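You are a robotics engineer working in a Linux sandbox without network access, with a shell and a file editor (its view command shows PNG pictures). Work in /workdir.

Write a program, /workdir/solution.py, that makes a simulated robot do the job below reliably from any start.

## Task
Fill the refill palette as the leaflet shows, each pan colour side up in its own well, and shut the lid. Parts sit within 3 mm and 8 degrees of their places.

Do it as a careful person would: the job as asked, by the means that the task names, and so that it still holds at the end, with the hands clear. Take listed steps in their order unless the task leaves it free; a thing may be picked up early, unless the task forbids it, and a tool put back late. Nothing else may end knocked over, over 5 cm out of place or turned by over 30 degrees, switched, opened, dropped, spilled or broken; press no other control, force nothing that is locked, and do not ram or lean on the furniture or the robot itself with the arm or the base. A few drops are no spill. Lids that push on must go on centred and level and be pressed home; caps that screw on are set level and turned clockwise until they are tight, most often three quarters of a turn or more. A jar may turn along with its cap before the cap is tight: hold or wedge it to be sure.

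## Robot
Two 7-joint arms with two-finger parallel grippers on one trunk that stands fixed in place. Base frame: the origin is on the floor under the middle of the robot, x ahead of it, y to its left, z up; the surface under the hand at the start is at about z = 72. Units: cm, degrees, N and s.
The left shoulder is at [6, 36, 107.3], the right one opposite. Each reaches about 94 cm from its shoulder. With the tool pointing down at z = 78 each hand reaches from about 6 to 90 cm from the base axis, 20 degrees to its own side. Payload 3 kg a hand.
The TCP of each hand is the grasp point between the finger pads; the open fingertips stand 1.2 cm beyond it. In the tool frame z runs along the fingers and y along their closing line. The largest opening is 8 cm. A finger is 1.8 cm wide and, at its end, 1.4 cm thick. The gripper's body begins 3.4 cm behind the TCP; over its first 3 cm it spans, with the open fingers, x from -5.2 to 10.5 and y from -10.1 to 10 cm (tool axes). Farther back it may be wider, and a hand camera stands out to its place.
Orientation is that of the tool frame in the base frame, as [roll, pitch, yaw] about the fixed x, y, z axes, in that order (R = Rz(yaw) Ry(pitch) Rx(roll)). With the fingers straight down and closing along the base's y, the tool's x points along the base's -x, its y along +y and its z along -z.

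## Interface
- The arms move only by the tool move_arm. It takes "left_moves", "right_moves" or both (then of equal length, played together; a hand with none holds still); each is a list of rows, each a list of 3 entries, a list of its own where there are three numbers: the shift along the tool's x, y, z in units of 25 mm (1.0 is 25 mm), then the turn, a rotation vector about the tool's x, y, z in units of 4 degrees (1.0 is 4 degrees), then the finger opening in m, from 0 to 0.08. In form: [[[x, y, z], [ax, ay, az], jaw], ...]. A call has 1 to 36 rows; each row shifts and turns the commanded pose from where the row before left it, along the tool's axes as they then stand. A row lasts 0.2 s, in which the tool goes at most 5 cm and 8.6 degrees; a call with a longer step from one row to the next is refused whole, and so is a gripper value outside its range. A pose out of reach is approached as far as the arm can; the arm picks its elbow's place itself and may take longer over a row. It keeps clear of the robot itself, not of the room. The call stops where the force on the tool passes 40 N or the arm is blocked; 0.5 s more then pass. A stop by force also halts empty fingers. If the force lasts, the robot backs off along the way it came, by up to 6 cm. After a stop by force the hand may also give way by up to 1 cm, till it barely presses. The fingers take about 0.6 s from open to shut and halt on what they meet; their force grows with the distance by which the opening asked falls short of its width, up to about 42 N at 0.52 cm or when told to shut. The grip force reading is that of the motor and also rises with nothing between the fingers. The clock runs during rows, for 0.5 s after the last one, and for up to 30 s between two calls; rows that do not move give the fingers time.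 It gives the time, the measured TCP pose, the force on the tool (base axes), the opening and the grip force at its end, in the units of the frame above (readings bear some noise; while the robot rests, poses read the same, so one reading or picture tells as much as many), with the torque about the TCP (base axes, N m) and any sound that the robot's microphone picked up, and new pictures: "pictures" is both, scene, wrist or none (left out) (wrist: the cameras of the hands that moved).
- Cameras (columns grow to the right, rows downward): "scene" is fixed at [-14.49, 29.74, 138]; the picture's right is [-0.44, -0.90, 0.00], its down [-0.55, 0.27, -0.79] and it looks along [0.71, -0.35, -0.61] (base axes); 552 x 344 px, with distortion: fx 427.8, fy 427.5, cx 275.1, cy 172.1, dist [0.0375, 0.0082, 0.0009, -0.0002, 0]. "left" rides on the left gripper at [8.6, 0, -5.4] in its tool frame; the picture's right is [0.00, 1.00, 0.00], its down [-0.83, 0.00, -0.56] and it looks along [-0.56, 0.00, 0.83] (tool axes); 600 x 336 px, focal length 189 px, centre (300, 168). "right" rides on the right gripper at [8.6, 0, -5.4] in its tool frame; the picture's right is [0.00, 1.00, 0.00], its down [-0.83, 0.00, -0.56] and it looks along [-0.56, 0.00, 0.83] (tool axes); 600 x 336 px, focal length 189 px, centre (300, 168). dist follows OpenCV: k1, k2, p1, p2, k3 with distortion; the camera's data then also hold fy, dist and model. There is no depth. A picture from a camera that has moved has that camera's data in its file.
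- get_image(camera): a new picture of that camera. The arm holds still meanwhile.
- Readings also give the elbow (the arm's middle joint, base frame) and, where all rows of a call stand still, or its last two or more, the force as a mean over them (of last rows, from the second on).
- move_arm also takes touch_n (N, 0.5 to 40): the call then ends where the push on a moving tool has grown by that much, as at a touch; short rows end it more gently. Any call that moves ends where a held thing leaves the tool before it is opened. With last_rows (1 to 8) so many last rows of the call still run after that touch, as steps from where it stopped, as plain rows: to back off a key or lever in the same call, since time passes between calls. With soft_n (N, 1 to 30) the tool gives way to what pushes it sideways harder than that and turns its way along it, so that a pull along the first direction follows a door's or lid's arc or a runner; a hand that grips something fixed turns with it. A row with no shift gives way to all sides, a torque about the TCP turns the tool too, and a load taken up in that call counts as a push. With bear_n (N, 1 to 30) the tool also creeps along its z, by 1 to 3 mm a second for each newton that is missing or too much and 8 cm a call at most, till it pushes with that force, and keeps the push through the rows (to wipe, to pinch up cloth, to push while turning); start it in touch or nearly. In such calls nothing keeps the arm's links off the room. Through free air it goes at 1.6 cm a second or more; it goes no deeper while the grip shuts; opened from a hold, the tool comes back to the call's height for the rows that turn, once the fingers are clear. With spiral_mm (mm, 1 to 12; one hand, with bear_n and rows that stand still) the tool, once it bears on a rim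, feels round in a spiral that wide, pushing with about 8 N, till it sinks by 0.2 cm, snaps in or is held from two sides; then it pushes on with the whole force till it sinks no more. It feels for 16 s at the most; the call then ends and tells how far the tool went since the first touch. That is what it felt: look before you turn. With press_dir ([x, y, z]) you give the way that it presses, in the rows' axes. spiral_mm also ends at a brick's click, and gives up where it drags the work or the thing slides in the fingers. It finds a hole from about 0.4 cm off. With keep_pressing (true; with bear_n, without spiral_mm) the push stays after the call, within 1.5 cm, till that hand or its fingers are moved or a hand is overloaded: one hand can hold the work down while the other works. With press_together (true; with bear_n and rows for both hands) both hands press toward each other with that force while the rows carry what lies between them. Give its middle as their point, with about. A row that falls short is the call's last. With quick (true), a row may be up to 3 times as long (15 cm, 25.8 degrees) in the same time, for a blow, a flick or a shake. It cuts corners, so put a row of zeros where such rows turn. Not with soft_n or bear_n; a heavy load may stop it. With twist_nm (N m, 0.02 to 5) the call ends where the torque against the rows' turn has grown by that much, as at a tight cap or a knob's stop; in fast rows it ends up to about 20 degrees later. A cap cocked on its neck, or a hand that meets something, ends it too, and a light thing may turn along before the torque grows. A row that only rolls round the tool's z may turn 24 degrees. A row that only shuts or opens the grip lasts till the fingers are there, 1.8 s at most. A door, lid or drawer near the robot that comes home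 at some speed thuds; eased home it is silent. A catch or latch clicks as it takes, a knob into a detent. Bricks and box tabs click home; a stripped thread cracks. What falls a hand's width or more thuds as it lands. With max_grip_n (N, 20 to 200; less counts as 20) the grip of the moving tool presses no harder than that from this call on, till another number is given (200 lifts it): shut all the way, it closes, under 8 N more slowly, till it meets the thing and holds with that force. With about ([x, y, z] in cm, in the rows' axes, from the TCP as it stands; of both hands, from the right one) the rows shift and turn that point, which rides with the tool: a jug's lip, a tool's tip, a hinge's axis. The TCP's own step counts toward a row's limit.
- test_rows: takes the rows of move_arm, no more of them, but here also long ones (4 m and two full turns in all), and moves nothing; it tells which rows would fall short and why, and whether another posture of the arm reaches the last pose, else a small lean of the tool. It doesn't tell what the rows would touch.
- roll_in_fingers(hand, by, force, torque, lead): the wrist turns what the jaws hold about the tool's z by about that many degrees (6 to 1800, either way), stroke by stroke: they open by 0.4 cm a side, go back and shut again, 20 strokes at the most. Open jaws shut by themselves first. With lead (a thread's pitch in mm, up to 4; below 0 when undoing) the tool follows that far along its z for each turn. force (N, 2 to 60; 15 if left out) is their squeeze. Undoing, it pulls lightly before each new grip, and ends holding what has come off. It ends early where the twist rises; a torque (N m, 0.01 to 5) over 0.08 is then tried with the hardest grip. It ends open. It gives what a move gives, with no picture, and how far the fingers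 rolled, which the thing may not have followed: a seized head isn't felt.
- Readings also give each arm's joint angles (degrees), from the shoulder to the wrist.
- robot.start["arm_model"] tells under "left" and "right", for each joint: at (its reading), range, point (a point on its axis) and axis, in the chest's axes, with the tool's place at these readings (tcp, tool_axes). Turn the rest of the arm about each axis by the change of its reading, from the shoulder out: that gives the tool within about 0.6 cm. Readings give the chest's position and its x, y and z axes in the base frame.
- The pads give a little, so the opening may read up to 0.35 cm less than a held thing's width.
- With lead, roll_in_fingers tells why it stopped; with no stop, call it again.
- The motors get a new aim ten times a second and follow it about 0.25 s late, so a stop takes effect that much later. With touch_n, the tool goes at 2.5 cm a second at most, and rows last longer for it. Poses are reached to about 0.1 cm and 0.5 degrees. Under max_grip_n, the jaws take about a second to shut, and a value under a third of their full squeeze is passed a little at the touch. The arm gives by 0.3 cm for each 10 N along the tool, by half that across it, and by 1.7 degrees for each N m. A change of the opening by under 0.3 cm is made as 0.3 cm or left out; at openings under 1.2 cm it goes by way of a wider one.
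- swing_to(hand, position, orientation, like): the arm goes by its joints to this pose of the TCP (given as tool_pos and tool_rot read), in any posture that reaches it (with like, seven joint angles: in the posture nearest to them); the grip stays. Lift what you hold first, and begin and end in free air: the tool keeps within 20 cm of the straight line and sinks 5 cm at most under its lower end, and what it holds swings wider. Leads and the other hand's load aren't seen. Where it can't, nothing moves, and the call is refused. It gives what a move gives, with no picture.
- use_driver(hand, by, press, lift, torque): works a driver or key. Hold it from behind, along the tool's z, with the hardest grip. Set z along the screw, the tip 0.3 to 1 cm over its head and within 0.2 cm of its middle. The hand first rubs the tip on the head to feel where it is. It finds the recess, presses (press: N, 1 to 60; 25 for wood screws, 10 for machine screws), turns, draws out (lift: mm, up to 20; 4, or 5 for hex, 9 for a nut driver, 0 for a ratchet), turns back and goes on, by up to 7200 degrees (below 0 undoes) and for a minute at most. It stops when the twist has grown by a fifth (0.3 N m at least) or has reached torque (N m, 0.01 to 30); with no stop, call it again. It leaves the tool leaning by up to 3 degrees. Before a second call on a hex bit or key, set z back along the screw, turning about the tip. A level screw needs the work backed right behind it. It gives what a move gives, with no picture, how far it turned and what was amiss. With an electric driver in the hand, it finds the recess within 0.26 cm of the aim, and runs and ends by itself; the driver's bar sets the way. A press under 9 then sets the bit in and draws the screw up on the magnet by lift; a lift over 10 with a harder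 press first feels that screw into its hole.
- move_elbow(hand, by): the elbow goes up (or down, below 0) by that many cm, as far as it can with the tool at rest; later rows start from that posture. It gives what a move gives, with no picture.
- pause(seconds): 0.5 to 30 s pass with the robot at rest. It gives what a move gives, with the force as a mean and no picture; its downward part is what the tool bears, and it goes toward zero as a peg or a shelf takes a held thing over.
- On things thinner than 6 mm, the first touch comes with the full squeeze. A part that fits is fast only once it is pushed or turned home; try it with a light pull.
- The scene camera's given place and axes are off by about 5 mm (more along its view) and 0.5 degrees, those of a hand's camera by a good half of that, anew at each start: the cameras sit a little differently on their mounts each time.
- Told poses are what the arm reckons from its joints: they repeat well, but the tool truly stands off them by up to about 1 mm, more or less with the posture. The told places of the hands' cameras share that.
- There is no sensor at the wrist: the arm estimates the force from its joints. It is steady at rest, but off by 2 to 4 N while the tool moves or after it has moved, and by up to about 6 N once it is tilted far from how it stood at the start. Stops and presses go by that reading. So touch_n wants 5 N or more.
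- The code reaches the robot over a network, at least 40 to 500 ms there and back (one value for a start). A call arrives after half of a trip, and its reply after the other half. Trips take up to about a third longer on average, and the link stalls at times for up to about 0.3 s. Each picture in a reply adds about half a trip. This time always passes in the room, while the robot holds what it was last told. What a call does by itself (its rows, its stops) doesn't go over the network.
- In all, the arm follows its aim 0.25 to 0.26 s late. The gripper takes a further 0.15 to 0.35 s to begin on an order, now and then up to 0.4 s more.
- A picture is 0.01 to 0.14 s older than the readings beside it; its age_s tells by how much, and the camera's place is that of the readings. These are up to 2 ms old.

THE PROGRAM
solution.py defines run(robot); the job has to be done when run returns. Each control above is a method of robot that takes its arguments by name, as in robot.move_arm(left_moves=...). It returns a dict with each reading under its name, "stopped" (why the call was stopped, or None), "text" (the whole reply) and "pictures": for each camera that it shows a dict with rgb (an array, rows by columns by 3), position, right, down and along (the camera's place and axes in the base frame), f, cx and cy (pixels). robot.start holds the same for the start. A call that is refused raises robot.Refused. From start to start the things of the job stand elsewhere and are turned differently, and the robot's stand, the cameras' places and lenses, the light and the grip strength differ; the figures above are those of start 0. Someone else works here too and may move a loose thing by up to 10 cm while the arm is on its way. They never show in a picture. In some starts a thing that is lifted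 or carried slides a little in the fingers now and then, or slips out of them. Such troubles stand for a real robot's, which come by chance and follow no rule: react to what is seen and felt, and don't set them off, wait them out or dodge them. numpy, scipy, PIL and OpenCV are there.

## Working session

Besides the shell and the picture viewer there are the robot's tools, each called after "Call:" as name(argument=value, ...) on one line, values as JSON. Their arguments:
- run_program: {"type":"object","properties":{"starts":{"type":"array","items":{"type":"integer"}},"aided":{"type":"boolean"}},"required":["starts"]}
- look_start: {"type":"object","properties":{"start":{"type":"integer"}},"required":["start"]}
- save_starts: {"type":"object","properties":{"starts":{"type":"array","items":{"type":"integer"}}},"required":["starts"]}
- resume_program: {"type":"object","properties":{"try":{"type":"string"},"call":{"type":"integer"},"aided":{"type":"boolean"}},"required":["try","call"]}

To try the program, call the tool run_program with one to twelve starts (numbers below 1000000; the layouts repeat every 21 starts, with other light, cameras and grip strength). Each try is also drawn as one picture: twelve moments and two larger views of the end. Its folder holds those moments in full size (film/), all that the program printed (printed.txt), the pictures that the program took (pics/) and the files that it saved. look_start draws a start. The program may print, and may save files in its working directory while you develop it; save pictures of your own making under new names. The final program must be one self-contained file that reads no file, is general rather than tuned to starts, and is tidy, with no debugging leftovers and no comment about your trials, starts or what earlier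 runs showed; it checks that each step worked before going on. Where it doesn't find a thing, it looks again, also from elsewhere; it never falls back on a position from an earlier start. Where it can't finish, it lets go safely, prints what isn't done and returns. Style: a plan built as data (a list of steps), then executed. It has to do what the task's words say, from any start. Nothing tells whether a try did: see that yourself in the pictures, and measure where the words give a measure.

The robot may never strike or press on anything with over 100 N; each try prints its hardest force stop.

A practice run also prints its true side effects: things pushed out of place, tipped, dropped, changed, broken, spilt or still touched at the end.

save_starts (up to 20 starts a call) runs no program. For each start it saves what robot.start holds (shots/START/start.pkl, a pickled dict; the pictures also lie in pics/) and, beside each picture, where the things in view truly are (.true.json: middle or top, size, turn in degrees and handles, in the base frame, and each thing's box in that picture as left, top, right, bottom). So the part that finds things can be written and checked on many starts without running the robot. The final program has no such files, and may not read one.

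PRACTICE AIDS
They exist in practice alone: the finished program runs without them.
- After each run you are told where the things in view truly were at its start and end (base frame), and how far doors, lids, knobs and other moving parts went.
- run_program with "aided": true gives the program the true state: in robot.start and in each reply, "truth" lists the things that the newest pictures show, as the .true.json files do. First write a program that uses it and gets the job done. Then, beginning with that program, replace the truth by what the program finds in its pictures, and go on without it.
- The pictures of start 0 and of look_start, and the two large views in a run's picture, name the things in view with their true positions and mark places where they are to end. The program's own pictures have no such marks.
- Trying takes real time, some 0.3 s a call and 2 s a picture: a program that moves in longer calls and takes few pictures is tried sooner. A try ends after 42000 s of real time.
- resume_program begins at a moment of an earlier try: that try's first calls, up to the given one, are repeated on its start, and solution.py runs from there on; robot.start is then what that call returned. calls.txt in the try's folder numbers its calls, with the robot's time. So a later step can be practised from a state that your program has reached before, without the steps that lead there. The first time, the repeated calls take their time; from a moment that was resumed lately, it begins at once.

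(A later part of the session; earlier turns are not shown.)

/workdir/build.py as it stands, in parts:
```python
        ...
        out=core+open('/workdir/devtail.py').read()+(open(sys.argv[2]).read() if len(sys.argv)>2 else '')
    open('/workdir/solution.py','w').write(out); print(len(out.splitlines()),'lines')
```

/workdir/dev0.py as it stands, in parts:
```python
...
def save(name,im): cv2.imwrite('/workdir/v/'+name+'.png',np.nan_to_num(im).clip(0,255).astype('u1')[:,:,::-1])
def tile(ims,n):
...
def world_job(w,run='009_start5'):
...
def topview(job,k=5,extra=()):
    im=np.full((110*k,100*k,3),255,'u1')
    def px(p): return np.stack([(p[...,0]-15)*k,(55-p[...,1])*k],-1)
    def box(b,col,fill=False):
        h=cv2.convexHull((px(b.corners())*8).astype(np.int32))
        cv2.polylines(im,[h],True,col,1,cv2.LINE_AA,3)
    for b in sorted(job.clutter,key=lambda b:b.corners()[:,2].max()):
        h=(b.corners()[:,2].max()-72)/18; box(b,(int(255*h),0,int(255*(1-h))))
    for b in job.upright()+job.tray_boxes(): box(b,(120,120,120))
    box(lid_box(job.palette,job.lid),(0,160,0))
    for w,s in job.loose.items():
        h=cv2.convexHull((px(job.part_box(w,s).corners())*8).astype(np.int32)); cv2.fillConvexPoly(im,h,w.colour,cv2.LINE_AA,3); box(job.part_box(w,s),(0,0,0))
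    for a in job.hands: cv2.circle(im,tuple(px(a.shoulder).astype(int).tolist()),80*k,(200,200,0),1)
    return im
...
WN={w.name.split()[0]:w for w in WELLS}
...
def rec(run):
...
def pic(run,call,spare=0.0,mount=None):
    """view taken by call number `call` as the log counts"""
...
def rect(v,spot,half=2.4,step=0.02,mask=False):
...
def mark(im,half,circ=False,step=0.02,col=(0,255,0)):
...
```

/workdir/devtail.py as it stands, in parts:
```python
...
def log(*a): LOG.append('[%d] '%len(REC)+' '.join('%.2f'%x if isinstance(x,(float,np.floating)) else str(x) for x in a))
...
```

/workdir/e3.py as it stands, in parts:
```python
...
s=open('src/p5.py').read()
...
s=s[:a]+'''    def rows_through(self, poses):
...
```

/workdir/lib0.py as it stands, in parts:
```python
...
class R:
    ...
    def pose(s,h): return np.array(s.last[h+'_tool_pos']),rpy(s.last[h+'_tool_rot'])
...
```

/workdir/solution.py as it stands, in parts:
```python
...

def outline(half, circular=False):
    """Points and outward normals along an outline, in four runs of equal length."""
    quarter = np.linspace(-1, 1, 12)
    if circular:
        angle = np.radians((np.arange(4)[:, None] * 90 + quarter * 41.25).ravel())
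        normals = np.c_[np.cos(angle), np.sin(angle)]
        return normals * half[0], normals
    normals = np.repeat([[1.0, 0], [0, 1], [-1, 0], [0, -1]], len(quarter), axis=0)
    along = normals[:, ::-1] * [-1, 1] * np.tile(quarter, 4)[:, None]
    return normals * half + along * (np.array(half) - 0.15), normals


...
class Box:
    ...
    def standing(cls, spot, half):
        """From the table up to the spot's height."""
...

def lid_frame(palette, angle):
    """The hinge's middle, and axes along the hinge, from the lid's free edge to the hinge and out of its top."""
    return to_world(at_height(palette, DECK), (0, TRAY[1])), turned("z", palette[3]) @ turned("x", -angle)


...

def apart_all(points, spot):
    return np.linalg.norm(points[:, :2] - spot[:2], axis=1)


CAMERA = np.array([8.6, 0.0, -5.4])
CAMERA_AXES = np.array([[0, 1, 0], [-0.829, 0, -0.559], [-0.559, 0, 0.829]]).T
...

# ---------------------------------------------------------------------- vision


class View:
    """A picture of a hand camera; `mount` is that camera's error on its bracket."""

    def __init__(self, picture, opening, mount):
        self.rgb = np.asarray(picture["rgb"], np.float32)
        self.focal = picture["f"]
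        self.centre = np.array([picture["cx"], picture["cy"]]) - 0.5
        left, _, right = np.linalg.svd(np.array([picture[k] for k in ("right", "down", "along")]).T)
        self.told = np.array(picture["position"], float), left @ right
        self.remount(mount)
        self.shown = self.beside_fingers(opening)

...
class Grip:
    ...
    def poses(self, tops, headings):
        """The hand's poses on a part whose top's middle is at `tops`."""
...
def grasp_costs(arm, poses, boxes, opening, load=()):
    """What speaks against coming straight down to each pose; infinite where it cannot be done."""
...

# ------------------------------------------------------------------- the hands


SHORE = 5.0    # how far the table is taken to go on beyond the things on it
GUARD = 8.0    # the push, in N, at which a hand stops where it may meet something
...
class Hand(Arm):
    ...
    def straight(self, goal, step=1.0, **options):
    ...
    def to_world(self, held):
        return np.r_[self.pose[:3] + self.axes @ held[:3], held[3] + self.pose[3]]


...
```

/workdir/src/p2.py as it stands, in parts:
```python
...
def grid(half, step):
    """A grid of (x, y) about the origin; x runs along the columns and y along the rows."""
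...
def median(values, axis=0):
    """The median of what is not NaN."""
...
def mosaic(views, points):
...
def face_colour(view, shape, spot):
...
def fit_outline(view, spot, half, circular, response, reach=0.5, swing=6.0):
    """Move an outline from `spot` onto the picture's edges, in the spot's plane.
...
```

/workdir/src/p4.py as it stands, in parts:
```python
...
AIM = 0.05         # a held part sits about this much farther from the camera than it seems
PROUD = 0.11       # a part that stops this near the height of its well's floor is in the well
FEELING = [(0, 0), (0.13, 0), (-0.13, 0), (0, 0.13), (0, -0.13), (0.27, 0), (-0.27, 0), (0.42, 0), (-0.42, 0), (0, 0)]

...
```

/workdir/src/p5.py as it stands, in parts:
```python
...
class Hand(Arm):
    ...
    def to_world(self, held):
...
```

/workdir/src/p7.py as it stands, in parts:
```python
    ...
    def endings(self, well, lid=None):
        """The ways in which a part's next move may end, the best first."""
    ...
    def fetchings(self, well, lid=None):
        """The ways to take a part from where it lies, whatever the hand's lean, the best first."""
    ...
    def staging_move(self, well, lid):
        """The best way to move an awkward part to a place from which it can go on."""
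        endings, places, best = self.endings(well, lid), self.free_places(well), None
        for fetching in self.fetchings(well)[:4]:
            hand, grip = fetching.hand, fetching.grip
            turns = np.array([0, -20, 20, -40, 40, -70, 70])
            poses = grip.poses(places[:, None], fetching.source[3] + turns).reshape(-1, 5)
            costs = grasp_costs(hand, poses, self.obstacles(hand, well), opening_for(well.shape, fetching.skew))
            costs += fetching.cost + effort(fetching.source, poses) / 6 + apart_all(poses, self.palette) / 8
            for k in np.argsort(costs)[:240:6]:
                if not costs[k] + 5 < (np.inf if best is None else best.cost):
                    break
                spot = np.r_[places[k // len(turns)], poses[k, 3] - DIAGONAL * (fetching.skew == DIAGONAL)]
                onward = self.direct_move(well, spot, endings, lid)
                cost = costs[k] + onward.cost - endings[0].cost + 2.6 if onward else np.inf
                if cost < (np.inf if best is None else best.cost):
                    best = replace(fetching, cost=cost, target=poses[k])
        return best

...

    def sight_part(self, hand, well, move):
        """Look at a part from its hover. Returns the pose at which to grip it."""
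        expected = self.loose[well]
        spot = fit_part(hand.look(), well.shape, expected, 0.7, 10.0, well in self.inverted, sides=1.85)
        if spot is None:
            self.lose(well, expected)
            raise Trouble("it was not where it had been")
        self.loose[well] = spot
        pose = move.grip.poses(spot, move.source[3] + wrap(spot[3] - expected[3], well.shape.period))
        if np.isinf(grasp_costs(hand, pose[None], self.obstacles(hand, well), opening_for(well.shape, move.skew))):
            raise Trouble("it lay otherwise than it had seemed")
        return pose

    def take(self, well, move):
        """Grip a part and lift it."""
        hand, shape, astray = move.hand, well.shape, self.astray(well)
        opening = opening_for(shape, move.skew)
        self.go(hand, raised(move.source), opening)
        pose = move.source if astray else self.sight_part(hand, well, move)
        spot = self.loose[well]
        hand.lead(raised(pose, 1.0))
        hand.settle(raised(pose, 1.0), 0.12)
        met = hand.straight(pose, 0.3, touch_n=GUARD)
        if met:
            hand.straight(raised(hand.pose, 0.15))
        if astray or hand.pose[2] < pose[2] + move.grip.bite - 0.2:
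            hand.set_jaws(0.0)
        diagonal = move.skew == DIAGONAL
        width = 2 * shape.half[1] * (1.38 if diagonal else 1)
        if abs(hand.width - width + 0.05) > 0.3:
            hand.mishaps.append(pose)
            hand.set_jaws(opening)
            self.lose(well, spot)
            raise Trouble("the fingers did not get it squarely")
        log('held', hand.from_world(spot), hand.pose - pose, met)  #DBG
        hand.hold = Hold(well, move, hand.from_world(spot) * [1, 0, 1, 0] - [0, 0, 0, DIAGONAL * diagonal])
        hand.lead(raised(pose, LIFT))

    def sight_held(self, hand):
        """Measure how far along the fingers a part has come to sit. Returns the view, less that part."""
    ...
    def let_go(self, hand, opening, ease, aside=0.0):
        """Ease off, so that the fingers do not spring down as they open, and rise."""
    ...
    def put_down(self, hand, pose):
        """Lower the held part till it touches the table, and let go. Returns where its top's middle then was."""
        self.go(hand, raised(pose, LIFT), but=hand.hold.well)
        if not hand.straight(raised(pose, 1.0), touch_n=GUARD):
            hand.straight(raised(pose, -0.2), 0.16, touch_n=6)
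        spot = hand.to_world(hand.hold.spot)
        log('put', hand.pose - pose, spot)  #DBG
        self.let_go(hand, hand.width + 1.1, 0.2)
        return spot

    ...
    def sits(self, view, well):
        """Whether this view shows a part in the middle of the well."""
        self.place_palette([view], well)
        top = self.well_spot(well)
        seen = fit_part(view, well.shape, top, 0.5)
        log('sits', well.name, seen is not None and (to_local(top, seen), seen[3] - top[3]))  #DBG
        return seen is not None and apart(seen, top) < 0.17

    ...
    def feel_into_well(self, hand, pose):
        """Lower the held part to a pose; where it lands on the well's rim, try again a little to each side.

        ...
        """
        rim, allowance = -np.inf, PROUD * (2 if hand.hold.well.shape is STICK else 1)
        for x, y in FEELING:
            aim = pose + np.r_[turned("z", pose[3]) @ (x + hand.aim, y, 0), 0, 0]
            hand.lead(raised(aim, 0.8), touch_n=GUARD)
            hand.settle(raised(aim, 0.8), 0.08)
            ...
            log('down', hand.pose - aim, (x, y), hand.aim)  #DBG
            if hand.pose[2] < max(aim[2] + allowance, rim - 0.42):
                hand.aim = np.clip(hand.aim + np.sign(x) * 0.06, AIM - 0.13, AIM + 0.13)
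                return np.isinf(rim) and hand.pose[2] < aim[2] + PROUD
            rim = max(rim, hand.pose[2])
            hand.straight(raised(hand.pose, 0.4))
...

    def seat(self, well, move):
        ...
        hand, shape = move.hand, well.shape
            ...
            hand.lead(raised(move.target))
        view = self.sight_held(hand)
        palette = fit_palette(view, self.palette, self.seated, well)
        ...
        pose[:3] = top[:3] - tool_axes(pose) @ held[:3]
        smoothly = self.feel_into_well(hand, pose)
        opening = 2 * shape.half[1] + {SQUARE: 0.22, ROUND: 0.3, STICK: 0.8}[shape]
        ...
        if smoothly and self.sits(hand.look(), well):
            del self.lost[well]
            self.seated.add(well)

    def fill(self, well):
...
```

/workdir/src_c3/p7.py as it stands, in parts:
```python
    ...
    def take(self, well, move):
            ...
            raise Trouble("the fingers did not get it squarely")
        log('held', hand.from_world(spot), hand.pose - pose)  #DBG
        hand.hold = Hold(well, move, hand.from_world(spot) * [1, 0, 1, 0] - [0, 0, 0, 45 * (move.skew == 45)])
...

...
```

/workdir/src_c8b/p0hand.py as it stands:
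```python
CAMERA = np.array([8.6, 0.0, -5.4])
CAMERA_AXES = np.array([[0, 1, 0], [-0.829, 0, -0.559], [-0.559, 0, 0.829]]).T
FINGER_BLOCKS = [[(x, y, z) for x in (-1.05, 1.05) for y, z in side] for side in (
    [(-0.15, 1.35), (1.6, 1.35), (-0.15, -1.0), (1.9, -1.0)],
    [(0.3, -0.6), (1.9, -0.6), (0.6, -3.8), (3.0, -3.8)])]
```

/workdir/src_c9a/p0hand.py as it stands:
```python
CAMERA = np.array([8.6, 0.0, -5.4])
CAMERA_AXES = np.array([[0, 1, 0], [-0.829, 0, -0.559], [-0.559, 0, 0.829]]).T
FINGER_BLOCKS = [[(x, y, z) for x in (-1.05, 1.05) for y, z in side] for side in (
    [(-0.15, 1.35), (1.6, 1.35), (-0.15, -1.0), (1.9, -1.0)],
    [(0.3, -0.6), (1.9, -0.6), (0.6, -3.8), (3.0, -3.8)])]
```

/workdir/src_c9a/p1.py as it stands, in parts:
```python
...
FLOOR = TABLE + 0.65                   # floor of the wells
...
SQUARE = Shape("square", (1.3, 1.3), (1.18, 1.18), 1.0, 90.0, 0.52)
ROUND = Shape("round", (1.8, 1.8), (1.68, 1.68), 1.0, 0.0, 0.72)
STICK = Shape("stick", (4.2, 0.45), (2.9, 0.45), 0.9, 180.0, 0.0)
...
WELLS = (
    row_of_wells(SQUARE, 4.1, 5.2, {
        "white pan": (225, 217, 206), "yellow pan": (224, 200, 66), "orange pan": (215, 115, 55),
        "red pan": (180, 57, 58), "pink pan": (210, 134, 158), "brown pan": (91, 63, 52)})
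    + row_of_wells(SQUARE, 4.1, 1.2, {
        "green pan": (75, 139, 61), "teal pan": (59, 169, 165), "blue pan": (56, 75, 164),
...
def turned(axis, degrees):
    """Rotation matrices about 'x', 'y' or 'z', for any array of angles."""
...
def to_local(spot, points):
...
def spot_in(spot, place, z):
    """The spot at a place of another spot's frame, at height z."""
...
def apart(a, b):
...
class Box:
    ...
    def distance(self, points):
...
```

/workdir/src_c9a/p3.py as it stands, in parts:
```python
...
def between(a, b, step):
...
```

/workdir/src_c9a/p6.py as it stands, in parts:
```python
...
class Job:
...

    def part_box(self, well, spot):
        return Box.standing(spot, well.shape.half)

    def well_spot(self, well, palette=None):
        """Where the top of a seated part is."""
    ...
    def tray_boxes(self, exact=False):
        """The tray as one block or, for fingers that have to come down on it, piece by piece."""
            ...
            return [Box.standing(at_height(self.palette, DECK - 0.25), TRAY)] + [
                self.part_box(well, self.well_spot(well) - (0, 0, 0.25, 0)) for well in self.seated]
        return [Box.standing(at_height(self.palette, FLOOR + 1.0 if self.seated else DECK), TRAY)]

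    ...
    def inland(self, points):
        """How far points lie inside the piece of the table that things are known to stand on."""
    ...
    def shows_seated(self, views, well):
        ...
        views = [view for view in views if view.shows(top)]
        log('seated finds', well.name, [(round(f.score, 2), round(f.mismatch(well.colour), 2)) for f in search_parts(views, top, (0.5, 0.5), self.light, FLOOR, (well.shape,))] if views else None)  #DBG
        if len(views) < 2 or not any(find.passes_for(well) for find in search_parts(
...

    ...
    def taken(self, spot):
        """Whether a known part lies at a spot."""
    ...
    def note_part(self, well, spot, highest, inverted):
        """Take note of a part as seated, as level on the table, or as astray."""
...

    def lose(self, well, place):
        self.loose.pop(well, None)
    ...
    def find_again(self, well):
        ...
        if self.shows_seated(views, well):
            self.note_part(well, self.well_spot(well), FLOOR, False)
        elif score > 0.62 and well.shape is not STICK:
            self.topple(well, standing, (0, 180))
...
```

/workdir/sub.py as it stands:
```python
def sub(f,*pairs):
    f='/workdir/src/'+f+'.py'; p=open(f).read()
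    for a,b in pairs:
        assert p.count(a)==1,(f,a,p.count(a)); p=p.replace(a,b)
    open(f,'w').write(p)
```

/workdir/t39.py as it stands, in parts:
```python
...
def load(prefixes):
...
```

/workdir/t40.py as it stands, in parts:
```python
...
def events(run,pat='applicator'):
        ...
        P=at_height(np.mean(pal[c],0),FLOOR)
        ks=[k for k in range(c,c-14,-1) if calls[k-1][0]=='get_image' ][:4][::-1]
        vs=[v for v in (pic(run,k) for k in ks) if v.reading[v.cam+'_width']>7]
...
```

```bash
cd /workdir && cat > t43.py <<'EOF'
from dev0 import *
ims=[]
for run in sorted(os.path.basename(d) for p in sys.argv[1:] for d in glob.glob(f'runs/{p}*')):
    want=None
    for l in open(f'runs/{run}/log.txt'):
        m=re.match(r'\[(\d+)\] STAGE \w+ applicator \w+ Grip\(tilt=(-?\d+).*?\) (-?\d+) ',l)
        if m: want=(int(m[2]),int(m[3])) if int(m[3]) else None
        m=re.match(r'\[(\d+)\] fit stick \[(.*?)\] \[(.*?)\] (\S+)',l)
        if m and want:
            f=np.array(m[2].split(),float); d=np.array(m[3].split(),float); spot=f.copy(); spot[3]-=float(m[4]); spot[:3]=to_world(spot,-d)
            v=pic(run,int(m[1])); al,ac,ab=to_local(spot,v.position)
            print(run,m[1],want,'slope %.2f'%(ac/ab))
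            for k in (0,0.3,0.38,0.45):
                sw=np.array([0.12,k])*np.clip(np.array([al,ac])/ab,-1,1)
                found,sh,g=fit_outline(v,spot_in(spot,sw,spot[2]),STICK.face+abs(sw)*(0,1),False,bright_edge,0.7,10)
                found=spot_in(found,-sw,spot[2])
                print('   ',k,to_local(spot,found)[:2],'%.1f'%(found[3]-spot[3]),sh,'%.2f'%g)
            ims.append(mark(rect(v,found,(5,2),0.03),STICK.face,step=0.03)); want=None
save('a',tile(ims,3))
EOF
python t43.py 021 025 026 031
```

```text
025_start19 540 (-18, 12) slope 0.27
    0 [0.06 0.08] -0.2 [0.83 1.   1.   0.  ] 0.01
    0.3 [ 0.06 -0.08] -0.1 [0.75 1.   0.83 0.42] 0.01
    0.38 [ 0.06 -0.12] -0.3 [0.67 0.92 0.83 0.42] 0.01
    0.45 [ 0.06 -0.16] -0.4 [0.67 0.92 0.83 0.42] 0.01
026_start22 494 (28, -12) slope -0.10
    0 [-0.06  0.03] 0.1 [1. 1. 1. 1.] -0.01
    0.3 [-0.06  0.05] 0.2 [1. 1. 1. 1.] -0.02
    0.38 [-0.06  0.06] 0.2 [1. 1. 1. 1.] -0.03
    0.45 [-0.06  0.07] 0.3 [1. 1. 1. 1.] -0.03
031_start47 516 (10, 42) slope 0.49
    0 [-0.2   0.07] -1.4 [1.   1.   1.   0.92] -0.02
    0.3 [-0.2   0.04] -1.6 [0.83 1.   0.83 0.92] -0.03
    0.38 [-0.2 -0. ] -2.2 [0.92 0.92 0.75 0.75] -0.04
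    0.45 [-0.13  0.66] -2.0 [0.33 0.5  0.25 0.92] -0.05
031_start52 411 (10, 28) slope -0.31
    0 [-0.23 -0.07] 2.1 [1.   0.92 0.83 0.33] -0.02
    0.3 [-0.24 -0.09] 3.4 [0.92 1.   0.83 0.83] -0.01
    0.38 [-0.24 -0.07] 3.3 [1.   1.   0.83 0.83] -0.02
    0.45 [-0.25 -0.05] 3.1 [0.83 1.   0.75 0.83] -0.04
031_start52 567 (0, -42) slope -0.57
    0 [-0.2  -0.38] 2.6 [0.83 0.17 0.83 0.83] -0.03
    0.3 [-0.24 -0.01] 2.5 [0.92 1.   0.83 0.92] -0.01
    0.38 [-0.24  0.03] 2.8 [0.75 1.   0.83 0.92] -0.04
    0.45 [-0.24  0.07] 3.2 [0.67 0.92 0.67 0.83] -0.06
031_start52 586 (0, 55) slope 0.75
    0 [0.07 0.75] 1.0 [0.83 0.58 0.42 1.  ] 0.04
    0.3 [0.07 0.75] 0.9 [0.5  0.   0.42 1.  ] 0.04
    0.38 [0.08 0.75] 0.9 [0.42 0.08 0.25 1.  ] 0.03
    0.45 [0.14 0.69] 0.9 [0.42 0.25 0.08 1.  ] -0.02
031_start52 643 (0, -42) slope 0.58
    0 [ 0.09 -0.07] 0.3 [1.   0.08 1.   1.  ] -0.02
    0.3 [ 0.08 -0.06] 0.2 [0.75 1.   0.83 1.  ] -0.01
    0.38 [ 0.08 -0.1 ] 0.4 [0.67 1.   0.83 0.92] -0.04
    0.45 [ 0.08 -0.08] 0.4 [0.67 0.   0.75 0.92] -0.03
031_start61 417 (-18, 12) slope 0.28
    0 [0.17 0.12] -0.2 [1.   0.33 1.   1.  ] 0.03
    0.3 [0.18 0.08] -0.2 [0.83 0.42 0.75 1.  ] 0.00
    0.38 [0.18 0.09] -0.1 [0.83 0.08 0.75 1.  ] 0.01
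    0.45 [0.18 0.1 ] -0.2 [0.75 0.   0.75 1.  ] 0.02
```

View /workdir/v/a.png

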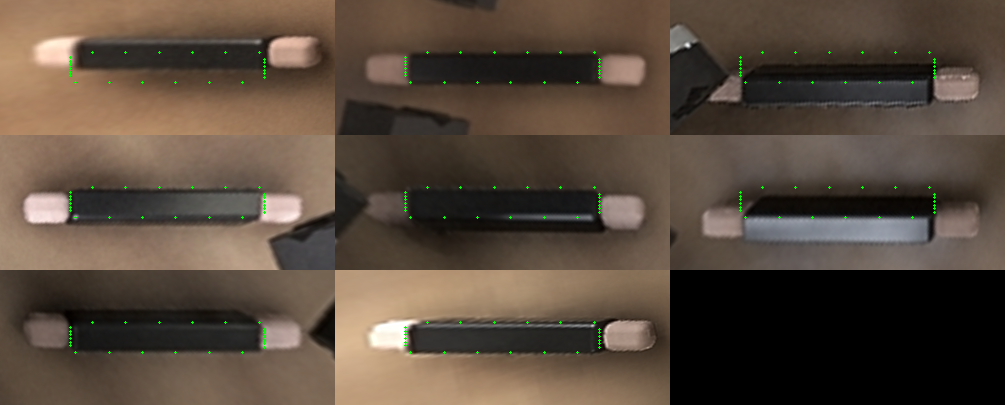

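```bash
cd /workdir && cat > /tmp/e.py <<'EOF'
import sys; sys.path.insert(0,'/workdir')
from sub import sub
sub('p2',
('''def fit_part(view, shape, spot, reach=0.4, swing=8.0, inverted=False, sides=2.4):
    """A level part's exact spot, starting from a rough one; None unless so many sides of its outline are there."""
    response = bright_edge if shape is STICK else partial(face_edge, face=face_colour(view, shape, spot))
    found, shares, growth = fit_outline(view, spot, shape.half if inverted else shape.face, shape is ROUND,
                                        response, reach, swing if shape.period else 0.0)
    if shape is STICK:   # the dark end that faces the camera makes the handle seem longer that way
        along, _, above = to_local(found, view.position)
        found[:3] = to_world(found, (-0.12 * np.clip(along / above, -1, 1), 0))
''','''def fit_handle(view, spot, reach, swing):
    """The outline of an applicator's handle, whose dark flank and end make it seem larger toward the camera."""
    camera = to_local(spot, view.position)
    swell = np.clip(camera[:2] / camera[2], -1, 1) * (0.12, 0.3)
    found, shares, growth = fit_outline(view, spot_in(spot, swell, spot[2]), np.add(STICK.face, (0, abs(swell[1]))),
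                                        False, bright_edge, reach, swing)
    return spot_in(found, -swell, spot[2]), shares, growth


def fit_part(view, shape, spot, reach=0.4, swing=8.0, inverted=False, sides=2.4):
    """A level part's exact spot, starting from a rough one; None unless so many sides of its outline are there."""
    if shape is STICK:
        found, shares, growth = fit_handle(view, spot, reach, swing)
    else:
        found, shares, growth = fit_outline(view, spot, shape.half if inverted else shape.face, shape is ROUND,
                                            partial(face_edge, face=face_colour(view, shape, spot)),
                                            reach, swing if shape.period else 0.0)
'''))
EOF
python /tmp/e.py; python t40.py 026 031 >/dev/null 2>&1; cat > /tmp/q.py <<'EOF'
import pickle,numpy as np,warnings; warnings.simplefilter('ignore')
np.set_printoptions(precision=2,suppress=True,linewidth=200)
E=pickle.load(open('/workdir/v/sticks.pkl','rb'))
M=np.array([np.nanmedian(e[4],0) for e in E if len(e[4])]); print(np.isnan(M[:,0]).sum(),len(M))
print(np.sort(np.abs(M[:,0]))[-25:]); print(np.sort(np.abs(M[:,1]))[-25:])
A=np.concatenate([e[4] for e in E]); print(np.isnan(A).mean(), np.bincount([np.isfinite(e[4][:,0]).sum() for e in E if len(e[4])]))
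for e in E:
    m=np.nanmedian(e[4],0) if len(e[4]) else [0,0]
    if not(abs(m[0])<0.12 and abs(m[1])<0.22): print(e[0][-2:],e[1],e[2][0],e[4][:,0],e[4][:,1])
EOF
python /tmp/q.py
```

```text
0 86
[0.08 0.08 0.08 0.08 0.08 0.08 0.09 0.09 0.09 0.09 0.09 0.11 0.12 0.13 0.14 0.15 0.16 0.21 0.25 0.27 0.32 0.33 0.35 0.43 0.43]
[0.1  0.1  0.1  0.1  0.1  0.1  0.11 0.11 0.11 0.11 0.12 0.12 0.12 0.12 0.12 0.12 0.13 0.13 0.13 0.14 0.14 0.17 0.18 0.2  0.21]
0.052805280528052806 [ 0  0  2 53 31]
24 566 f [0.15  nan 0.15 0.13] [ 0.11   nan -0.07  0.09]
46 449 s [0.1  0.16 0.14] [0.01 0.1  0.05]
47 429 f [-0.4  -0.43 -0.46] [-0.06  0.01 -0.11]
47 475 f [-0.32 -0.32 -0.44] [-0.09  0.03 -0.08]
47 553 s [-0.26 -0.33 -0.37] [-0.07  0.02 -0.15]
47 590 s [-0.1  -0.12 -0.18] [-0.06 -0.   -0.12]
47 623 s [-0.25 -0.25 -0.26] [-0.06 -0.   -0.11]
52 535 f [-0.1  -0.13 -0.14] [-0.02  0.02  0.07]
53 452 f [0.21 0.21 0.26] [-0.11  0.07 -0.1 ]
53 481 s [0.26 0.27 0.32] [-0.13  0.06 -0.14]
53 522 s [-0.43 -0.45 -0.43] [-0.11  0.12 -0.08]
53 562 s [-0.34 -0.35 -0.36] [-0.11  0.07 -0.1 ]
53 742 f [0.19 0.16  nan 0.1 ] [-0.05  0.1    nan  0.05]
```

```bash
cd /workdir && cat > /tmp/e.py <<'EOF'
import sys; sys.path.insert(0,'/workdir')
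from sub import sub
sub('p6',
('''        top = self.well_spot(well)
        return (apart(spot, top) < 0.3 and spot[2] > top[2] - 0.45
                and highest < top[2] + (0.08 if well.shape is STICK else 0.3))
''','''        """Whether a pan's spot and the height of its highest edge are those of a seated one."""
        top = self.well_spot(well)
        return well.shape is not STICK and apart(spot, top) < 0.3 and top[2] - 0.45 < spot[2] <= highest < top[2] + 0.3
'''),
('''        log('seated finds',''','''        if well.shape is STICK:    # a tip that rides on the slot's end shows by the shift rather than by the slant
            shifts = [to_local(top, fit)[:2] for view in views if (fit := fit_part(view, STICK, top, 0.7)) is not None]
            log('seated?', well.name, np.ravel(np.transpose(shifts)), len(shifts) > 1 and bool((np.abs(np.median(shifts, 0)) < (0.19, 0.26)).all()))  #DBG
            return len(shifts) > 1 and bool((np.abs(np.median(shifts, 0)) < (0.19, 0.26)).all())
        log('seated finds','''),
('''            self.note_part(well, self.well_spot(well), FLOOR, False)
''','''            self.note_seated(well)
'''),
('''    def lose(self, well, place):''','''    def note_seated(self, well):
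        del self.lost[well]
        self.seated.add(well)

    def lose(self, well, place):'''))
sub('p7',
('''            del self.lost[well]
            self.seated.add(well)
''','''            self.note_seated(well)
'''),
('''        rim, allowance = -np.inf, PROUD * (2 if hand.hold.well.shape is STICK else 1)
        for x, y in FEELING:
            aim = pose + np.r_[turned("z", pose[3]) @ (x + hand.aim, y, 0), 0, 0]
''','''        rim, shape = -np.inf, hand.hold.well.shape
        for x, y in FEELING:
            aim = pose + np.r_[turned("z", pose[3]) @ (x + (AIM if shape is STICK else hand.aim), y, 0), 0, 0]
'''),
('''            if hand.pose[2] < max(aim[2] + allowance, rim - 0.42):
                hand.aim = np.clip(hand.aim + np.sign(x) * 0.06, AIM - 0.13, AIM + 0.13)
                return np.isinf(rim) and hand.pose[2] < aim[2] + PROUD
''','''            if hand.pose[2] < max(aim[2] + PROUD[shape], rim - 0.42):
                if shape is not STICK:    # which may also get down by pivoting in the fingers
                    hand.aim = np.clip(hand.aim + np.sign(x) * 0.06, AIM - 0.13, AIM + 0.13)
                return np.isinf(rim)
'''),
('''            for k in np.argsort(costs)[:240:6]:
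''','''            order = np.argsort(costs)
            for k in np.r_[order[:240:6], order[240::30]]:
'''))
sub('p4',('''PROUD = 0.11       # a part that stops this near the height of its well's floor is in the well
''','''PROUD = {SQUARE: 0.11, ROUND: 0.11, STICK: 0.21}    # how far over a well's floor the fingertips may meet the tray
'''))
EOF
python /tmp/e.py; grep -h "seated?" runs/026*/log.txt runs/031*/log.txt | grep -v applic | awk '{print $NF}' | sort | uniq -c; grep "seated?" runs/026*/log.txt runs/031*/log.txt | grep -v applic | grep False | cut -c6-120; cat t11.py | head -20
```

```text
    380 True
from dev0 import *
import t10
def job_at(run,c):
    st,calls,S=rec(run); s=S[max(k for k in S if k<c)][1]; job=world_job(s,run); job.seated={x for x in WELLS if x.name in s['seated']}; job.lid_open=s['lid_open']; return job
if __name__=='__main__':
  for run,cs in (('013_start0',[384,387,389]),('013_start0',[505,507,509]),('013_start18',[452,455,457])):
    job=job_at(run,cs[0]); vs=job.unhidden([pic(run,c) for c in cs]); job.place_palette(vs,WELLS[9]); out=[]
    for w in WELLS:
        LOG.clear(); r=job.shows_seated(vs,w); out.append('%s:%s%s'%(w.name[:4],'Y' if r else 'N',LOG[0].split('[')[-1][:-1].replace(' ','')))
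    print(run,' '.join(out))
```

```bash
cd /workdir && cat > t44.py <<'EOF'
from dev0 import *
def job_at(run,c):
    st,calls,S=rec(run); s=S[max(k for k in S if k<c)][1]; job=world_job(s,run); job.seated={x for x in WELLS if x.name in s['seated']}; job.lid_open=s['lid_open']; return job
if __name__=='__main__':
  job=job_at('031_start50',180); w=WN['brown']
  for pal in (job.palette,np.array([58,-6.25,72.65,181.])):
    job.palette=pal; job.lid=55.12
    print([(m.hand.name,m.grip.tilt,m.skew,round(m.source[3]),round(m.cost,1)) for m in job.fetchings(w)[:8]])
    print([(m.hand.name,m.grip.tilt,round(m.cost,1)) for m in job.endings(w,job.lid_open)])
    t=time.time(); print(job.staging_move(w,job.lid_open),time.time()-t)
EOF
python t44.py; ./lg 031_start50 176 189 "palette|lid"
```

```text
[('right', 0, 0, 270, 2.4), ('right', -10, 0, 270, 3.2), ('right', 10, 0, 270, 3.3), ('right', 0, -8, 262, 3.8), ('right', 0, 8, 278, 3.8), ('right', -18, 0, 270, 3.9), ('right', 20, 0, 90, 4.1), ('right', -10, -8, 262, 4.6)]
[('left', -8, 7.6), ('left', -4, 9.4), ('left', -6, 12.1)]
Move(cost=21.24965837926457, hand=<dev0.Hand object at 0x7fe03bee2210>, grip=Grip(tilt=10, shift=0, bite=0.72), skew=0, source=array([ 72.55, -20.65,  73.62, 270.  ,  10.  ]), target=array([ 50.  ,   8.  ,  73.62, 290.  ,  10.  ])) 2.308605432510376
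[('right', 0, 0, 270, 2.4), ('right', -10, 0, 270, 3.2), ('right', 10, 0, 270, 3.4), ('right', 0, -8, 262, 3.8), ('right', 0, 8, 278, 3.8), ('right', -18, 0, 270, 3.9), ('right', 20, 0, 90, 4.1), ('right', -10, -8, 262, 4.6)]
[('left', -8, 7.6), ('left', -4, 9.4), ('left', -6, 12.1)]
Move(cost=19.22807939116372, hand=<dev0.Hand object at 0x7fe03bee2210>, grip=Grip(tilt=0, shift=0, bite=0.72), skew=0, source=array([ 72.55, -20.65,  73.48, 270.  ,   0.  ]), target=array([ 52.  ,   6.  ,  73.48, 230.  ,   0.  ])) 2.034658432006836
[176] palette [58.09 -5.96 72.65 180.08] [0.12 -0.01 0. 0.03] 14 15 False 0.40
[189] palette again [58.09 -5.96 72.65 180.08] [0. 0. 0. 0.] 0.91
[189] lid 0.88 0.04 55.50
[189] lid now 55.12
```

```bash
cd /workdir && cat > t45.py <<'EOF'
from t44 import *
def carries(run):
    st,calls,S=rec(run); held=False; out=[]
    for l in open(f'runs/{run}/log.txt'):
        c=int(l[1:l.index(']')]) if l[0]=='[' else 0
        m=re.match(r'\[\d+\] play (\w+) \d+ \[(.*?)\]',l)
        if m: pose=np.array(m[2].split(),float)
        if ' held [' in l: held=True
        if ' SLIP ' in l or ' put ' in l or ' down ' in l: held=False
        m=re.match(r'\[\d+\] way (\[.*\]) ends',l)
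        if m and held:
            w=[pose]+[np.array(p) for p in eval(m[1])]
            out.append((c,np.vstack([between(a,b,0.5) for a,b in zip(w,w[1:])])))
    return out
if __name__=='__main__':
  ims=[]
  for run in sorted(os.path.basename(d) for p in sys.argv[1:] for d in glob.glob(f'runs/{p}*')):
    C=carries(run); job=job_at(run,60); P=np.vstack([p for _,p in C]); inl=job.inland(P); h=P[:,2]-73.8
    print(run,'layout',int(run.split('t')[-1])%21,len(C),'len %.0f'%(len(P)/2),'out1 %.3f out3 %.3f min %.1f'%((inl<-1).mean(),(inl<-3).mean(),inl.min()),'high5 %.3f high10 %.3f'%((h>5).mean(),(h>10).mean()),'over tray %.2f'%(job.tray_boxes()[0].distance(np.c_[P[:,:2],np.full(len(P),72.5)])<1).mean())
    st,calls,S=rec(run); vs=[pic(run,k+1) for k,c in enumerate(calls[:45]) if c[0]=='get_image'][:7]
    f=grid((40,45),0.36)+(58,10); im=np.nan_to_num(mosaic(vs,np.dstack([f,np.full(f.shape[:2],72.)]))).clip(0,255).astype('u1').copy()
    for p,z in zip(P,h):
        x,y=np.round((p[:2]-f[0,0])/0.36).astype(int)
        if 0<=y<im.shape[0] and 0<=x<im.shape[1]: im[y,x]=(255,0,0) if z>5 else (0,255,255)
    im=im[::-1].copy(); cv2.putText(im,run[-2:],(2,12),0,0.45,(255,255,0)); ims.append(im)
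  save('a',tile(ims,7))
EOF
python t45.py 026 031
```

```text
026_start20 layout 20 28 len 724 out1 0.000 out3 0.000 min -0.1 high5 0.000 high10 0.000 over tray 0.41
026_start21 layout 0 26 len 1108 out1 0.044 out3 0.000 min -2.1 high5 0.000 high10 0.000 over tray 0.37
026_start22 layout 1 26 len 896 out1 0.011 out3 0.000 min -2.9 high5 0.000 high10 0.000 over tray 0.37
026_start24 layout 3 23 len 1032 out1 0.015 out3 0.009 min -5.7 high5 0.048 high10 0.035 over tray 0.32
026_start28 layout 7 31 len 1486 out1 0.000 out3 0.000 min -0.2 high5 0.000 high10 0.000 over tray 0.23
026_start30 layout 9 23 len 818 out1 0.034 out3 0.000 min -2.7 high5 0.000 high10 0.000 over tray 0.38
026_start39 layout 18 22 len 674 out1 0.000 out3 0.000 min -0.5 high5 0.000 high10 0.000 over tray 0.42
031_start44 layout 2 24 len 656 out1 0.000 out3 0.000 min -0.3 high5 0.000 high10 0.000 over tray 0.46
031_start46 layout 4 23 len 1019 out1 0.001 out3 0.000 min -1.0 high5 0.000 high10 0.000 over tray 0.26
031_start47 layout 5 34 len 842 out1 0.000 out3 0.000 min -0.7 high5 0.039 high10 0.023 over tray 0.39
031_start48 layout 6 23 len 1108 out1 0.054 out3 0.002 min -3.0 high5 0.000 high10 0.000 over tray 0.36
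031_start50 layout 8 26 len 900 out1 0.013 out3 0.000 min -2.5 high5 0.000 high10 0.000 over tray 0.39
031_start52 layout 10 34 len 1292 out1 0.137 out3 0.009 min -3.3 high5 0.000 high10 0.000 over tray 0.32
031_start53 layout 11 32 len 834 out1 0.005 out3 0.001 min -3.4 high5 0.000 high10 0.000 over tray 0.36
031_start54 layout 12 21 len 687 out1 0.005 out3 0.000 min -2.4 high5 0.000 high10 0.000 over tray 0.43
031_start55 layout 13 24 len 847 out1 0.090 out3 0.014 min -3.3 high5 0.000 high10 0.000 over tray 0.36
031_start56 layout 14 24 len 750 out1 0.025 out3 0.009 min -3.3 high5 0.000 high10 0.000 over tray 0.42
031_start59 layout 17 28 len 752 out1 0.061 out3 0.000 min -2.9 high5 0.000 high10 0.000 over tray 0.42
031_start61 layout 19 23 len 916 out1 0.029 out3 0.003 min -3.2 high5 0.064 high10 0.049 over tray 0.40
```

View /workdir/v/a.png

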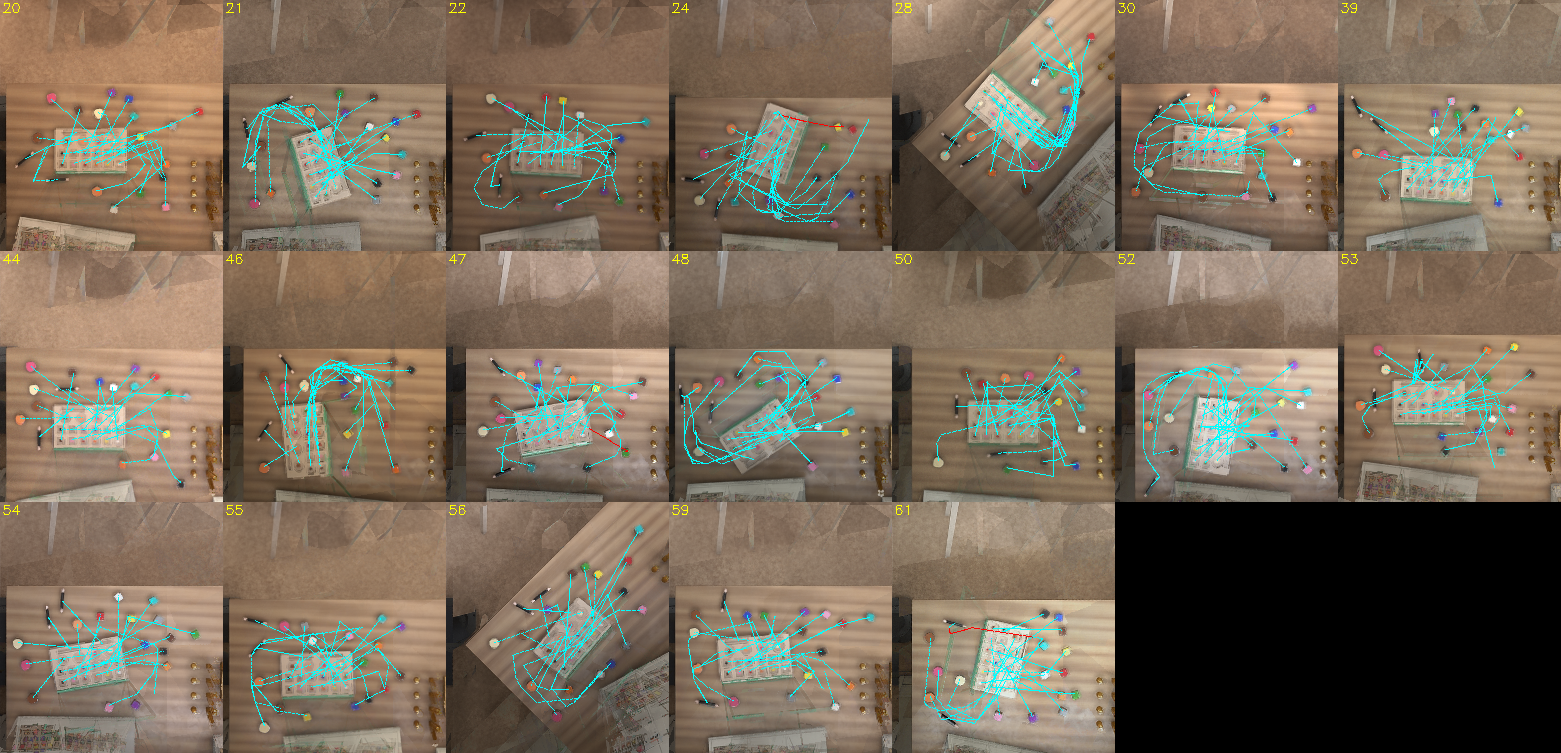

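```bash
cd /workdir && cat > lint.py <<'EOF'
import ast,re,collections,subprocess
subprocess.run('python build.py final',shell=True)
s=open('solution.py').read()
for i,l in enumerate(s.splitlines(),1):
    if len(l)>120: print('LONG',i,len(l),l.strip())
t=ast.parse(s)
words=collections.Counter(re.findall(r'[A-Za-z_]\w*',re.sub(r'""".*?"""|#.*?$','',s,flags=re.S|re.M)))
for n in ast.walk(t):
    if isinstance(n,(ast.FunctionDef,ast.ClassDef)) and words[n.name]<2 and not n.name.startswith('__') and n.name!='run': print('unused def',n.name)
    if isinstance(n,ast.FunctionDef):
        st={x.id for x in ast.walk(n) if isinstance(x,ast.Name) and isinstance(x.ctx,ast.Store)}|{a.arg for a in n.args.args}
        ld={x.id for x in ast.walk(n) if isinstance(x,ast.Name) and isinstance(x.ctx,ast.Load)}
        if st-ld-{'_'}: print('unused in',n.name,st-ld-{'_'})
loads={x.id for x in ast.walk(t) if isinstance(x,ast.Name) and isinstance(x.ctx,ast.Load)}
for n in t.body:
    for x in ast.walk(n) if isinstance(n,ast.Assign) else ():
        if isinstance(x,ast.Name) and isinstance(x.ctx,ast.Store) and x.id not in loads: print('unused const',x.id)
    if isinstance(n,(ast.Import,ast.ImportFrom)):
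        for a in n.names:
            if (a.asname or a.name) not in loads: print('unused import',a.name)
al={x.attr for x in ast.walk(t) if isinstance(x,ast.Attribute) and isinstance(x.ctx,ast.Load)}
print('attrs never read',{x.attr for x in ast.walk(t) if isinstance(x,ast.Attribute) and isinstance(x.ctx,ast.Store)}-al)
print('log/keep',loads&{'log','keep','open','pickle'})
EOF
python lint.py
```

```text
2040 lines
LONG 1138 125 size = max(np.degrees((turn[0].inv() * turn[1]).magnitude()) / 8.4, np.linalg.norm((poses[0] - self.pose)[:3]) / 4.9)
LONG 1243 121 place = {"position": self.reading[f"{self.name}_tool_pos"], "orientation": self.reading[f"{self.name}_tool_rot"]}
LONG 1454 122 self.safe_places = np.vstack([self.safe_places, *[find.spot[:2] for find in found.values() if find.score > 0.25]])
LONG 1524 121 likely = sorted((find for find in flaws if not self.taken(find.spot)), key=lambda find: flaws[find] - find.score)
LONG 1888 124 cost += max(grasp_costs(hand, poses[:1], at_first, 0.0)[0], grasp_costs(hand, poses[::3], later, 0.0).max())
unused in part_box {'self'}
unused in sight_held {'self'}
unused in let_go {'self'}
unused in feel_into_well {'self'}
attrs never read set()
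log/keep set()
```

```bash
cd /workdir && cat > /tmp/e.py <<'EOF'
import sys,re; sys.path.insert(0,'/workdir')
from sub import sub
sub('p5',
('''        size = max(np.degrees((turn[0].inv() * turn[1]).magnitude()) / 8.4, np.linalg.norm((poses[0] - self.pose)[:3]) / 4.9)
''','''        size = max(np.degrees((turn[0].inv() * turn[1]).magnitude()) / 8.4,
                   np.linalg.norm((poses[0] - self.pose)[:3]) / 4.9)
'''),
('''        place = {"position": self.reading[f"{self.name}_tool_pos"], "orientation": self.reading[f"{self.name}_tool_rot"]}
''','''        place = {"position": self.reading[f"{self.name}_tool_pos"],
                 "orientation": self.reading[f"{self.name}_tool_rot"]}
'''))
sub('p6',
('''        self.safe_places = np.vstack([self.safe_places, *[find.spot[:2] for find in found.values() if find.score > 0.25]])
''','''        sure = [find.spot[:2] for find in found.values() if find.score > 0.25]
        self.safe_places = np.vstack([self.safe_places, *sure])
'''),
('''        likely = sorted((find for find in flaws if not self.taken(find.spot)), key=lambda find: flaws[find] - find.score)
        for find in likely[:8]:
''','''        unknown = [find for find in flaws if not self.taken(find.spot)]
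        for find in sorted(unknown, key=lambda find: flaws[find] - find.score)[:8]:
'''),
('''    def part_box(self, well, spot):
        return Box.standing(spot, well.shape.half)

''',''))
sub('p8',
('''                cost += max(grasp_costs(hand, poses[:1], at_first, 0.0)[0], grasp_costs(hand, poses[::3], later, 0.0).max())
''','''                cost += max(*grasp_costs(hand, poses[:1], at_first, 0.0), *grasp_costs(hand, poses[::3], later, 0.0))
'''))
p=open('/workdir/src/p6.py').read().replace('self.part_box(','part_box('); open('/workdir/src/p6.py','w').write(p)
sub('p1',('''def lid_frame(palette, angle):''','''def part_box(well, spot):
    return Box.standing(spot, well.shape.half)


def lid_frame(palette, angle):'''),
('''

def apart_all(points, spot):
    return np.linalg.norm(points[:, :2] - spot[:2], axis=1)
''',''),
('''def outline(half, circular=False):''','''def apart_all(points, spot):
    return np.linalg.norm(points[:, :2] - spot[:2], axis=1)


def outline(half, circular=False):'''))
p=open('/workdir/src/p7.py').read(); moved=''
for name in ('sight_held','feel_into_well','let_go'):
    m=re.search(r'    def %s\(self, hand.*?\n\n(?=    def )'%name,p,re.S)
    body=m[0]; p=p.replace(body,'')
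    body=body.replace('(self, hand','(self'); body=re.sub(r'\bhand\.','self.',body); moved+='\n'+body.rstrip('\n')+'\n'
p=p.replace('self.let_go(hand, ','hand.let_go(').replace('self.sight_held(hand)','hand.sight_held()').replace('self.feel_into_well(hand, ','hand.feel_into_well(')
open('/workdir/src/p7.py','w').write(p)
sub('p5',('''held[3] + self.pose[3]]
''','''held[3] + self.pose[3]]
'''+moved),('''the hands


SHORE''','''the hands

SHORE'''))
sub('p7',('''        met = hand.straight(pose, 0.3, touch_n=GUARD)
        if met:
''','''        if hand.straight(pose, 0.3, touch_n=GUARD):
'''),(', hand.pose - pose, met)',', hand.pose - pose)'))
sub('p2',('''- vision


class View''','''- vision

# A hand's camera in the tool's frame, and the corners of the finger beside it when the jaws are shut.
'''+open('/workdir/src/p0hand.py').read().strip('\n')+'''


class View'''))
import os; os.remove('/workdir/src/p0hand.py')
EOF
python /tmp/e.py; sed -i 's/job\.part_box(/part_box(/g' dev0.py sim.py; python lint.py; sed -n '/def sight_held/,/^def looking/p' solution.py; grep -n "part_box" solution.py | wc -l; grep -n "self.part_box" solution.py
```

```text
2042 lines
attrs never read set()
log/keep set()
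    def sight_held(self):
        """Measure how far along the fingers a part has come to sit. Returns the view, less that part."""
        view, shape = self.look(1.2), self.hold.well.shape
        seen = fit_part(view, shape, self.to_world(self.hold.spot), 0.7, 0.0)
        if seen is not None:
            slide = self.from_world(seen) - self.hold.spot
            if slide[0] > 0.15:    # a part that has sunk in the fingers seems to have come toward the camera
                self.hold.spot[2] += slide[0] * (self.hold.spot[2] - CAMERA[2]) / CAMERA[0]
            elif slide[0] < 0:
                self.hold.spot[:3] += slide[:3] / 2
        part = self.to_world(self.hold.spot)
        return view.without([Box.spanning(part[:3], turned("z", part[3]),
                                          (*-np.array(shape.half), -shape.height), (*shape.half, 0))])

    def feel_into_well(self, pose):
        """Lower the held part to a pose; where it lands on the well's rim, try again a little to each side.

        Returns whether it went all the way down at once.
        """
        rim, shape = -np.inf, self.hold.well.shape
        for x, y in FEELING:
            aim = pose + np.r_[turned("z", pose[3]) @ (x + (AIM if shape is STICK else self.aim), y, 0), 0, 0]
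            self.lead(raised(aim, 0.8), touch_n=GUARD)
            self.settle(raised(aim, 0.8), 0.08)
            self.straight(raised(aim, -0.15), 0.14, touch_n=6)
            if self.pose[2] < max(aim[2] + PROUD[shape], rim - 0.42):
                if shape is not STICK:    # which may also get down by pivoting in the fingers
                    self.aim = np.clip(self.aim + np.sign(x) * 0.06, AIM - 0.13, AIM + 0.13)
                return np.isinf(rim)
            rim = max(rim, self.pose[2])
            self.straight(raised(self.pose, 0.4))
        raise Trouble("it does not go into its well")

    def let_go(self, opening, ease, aside=0.0):
        """Ease off, so that the fingers do not spring down as they open, and rise."""
        self.hold = None
        self.set_jaws(opening, ease * self.axes[2] + (0, aside, 0))
        clear = raised(self.pose)
        for _ in range(3):
            if not self.straight(clear):
                break


def looking(target, headings, tilt, distance):
4
```

```bash
cd /workdir && python build.py dev && python -c "import solution" && cp -r src src_c9b
```

```text
2111 lines
```

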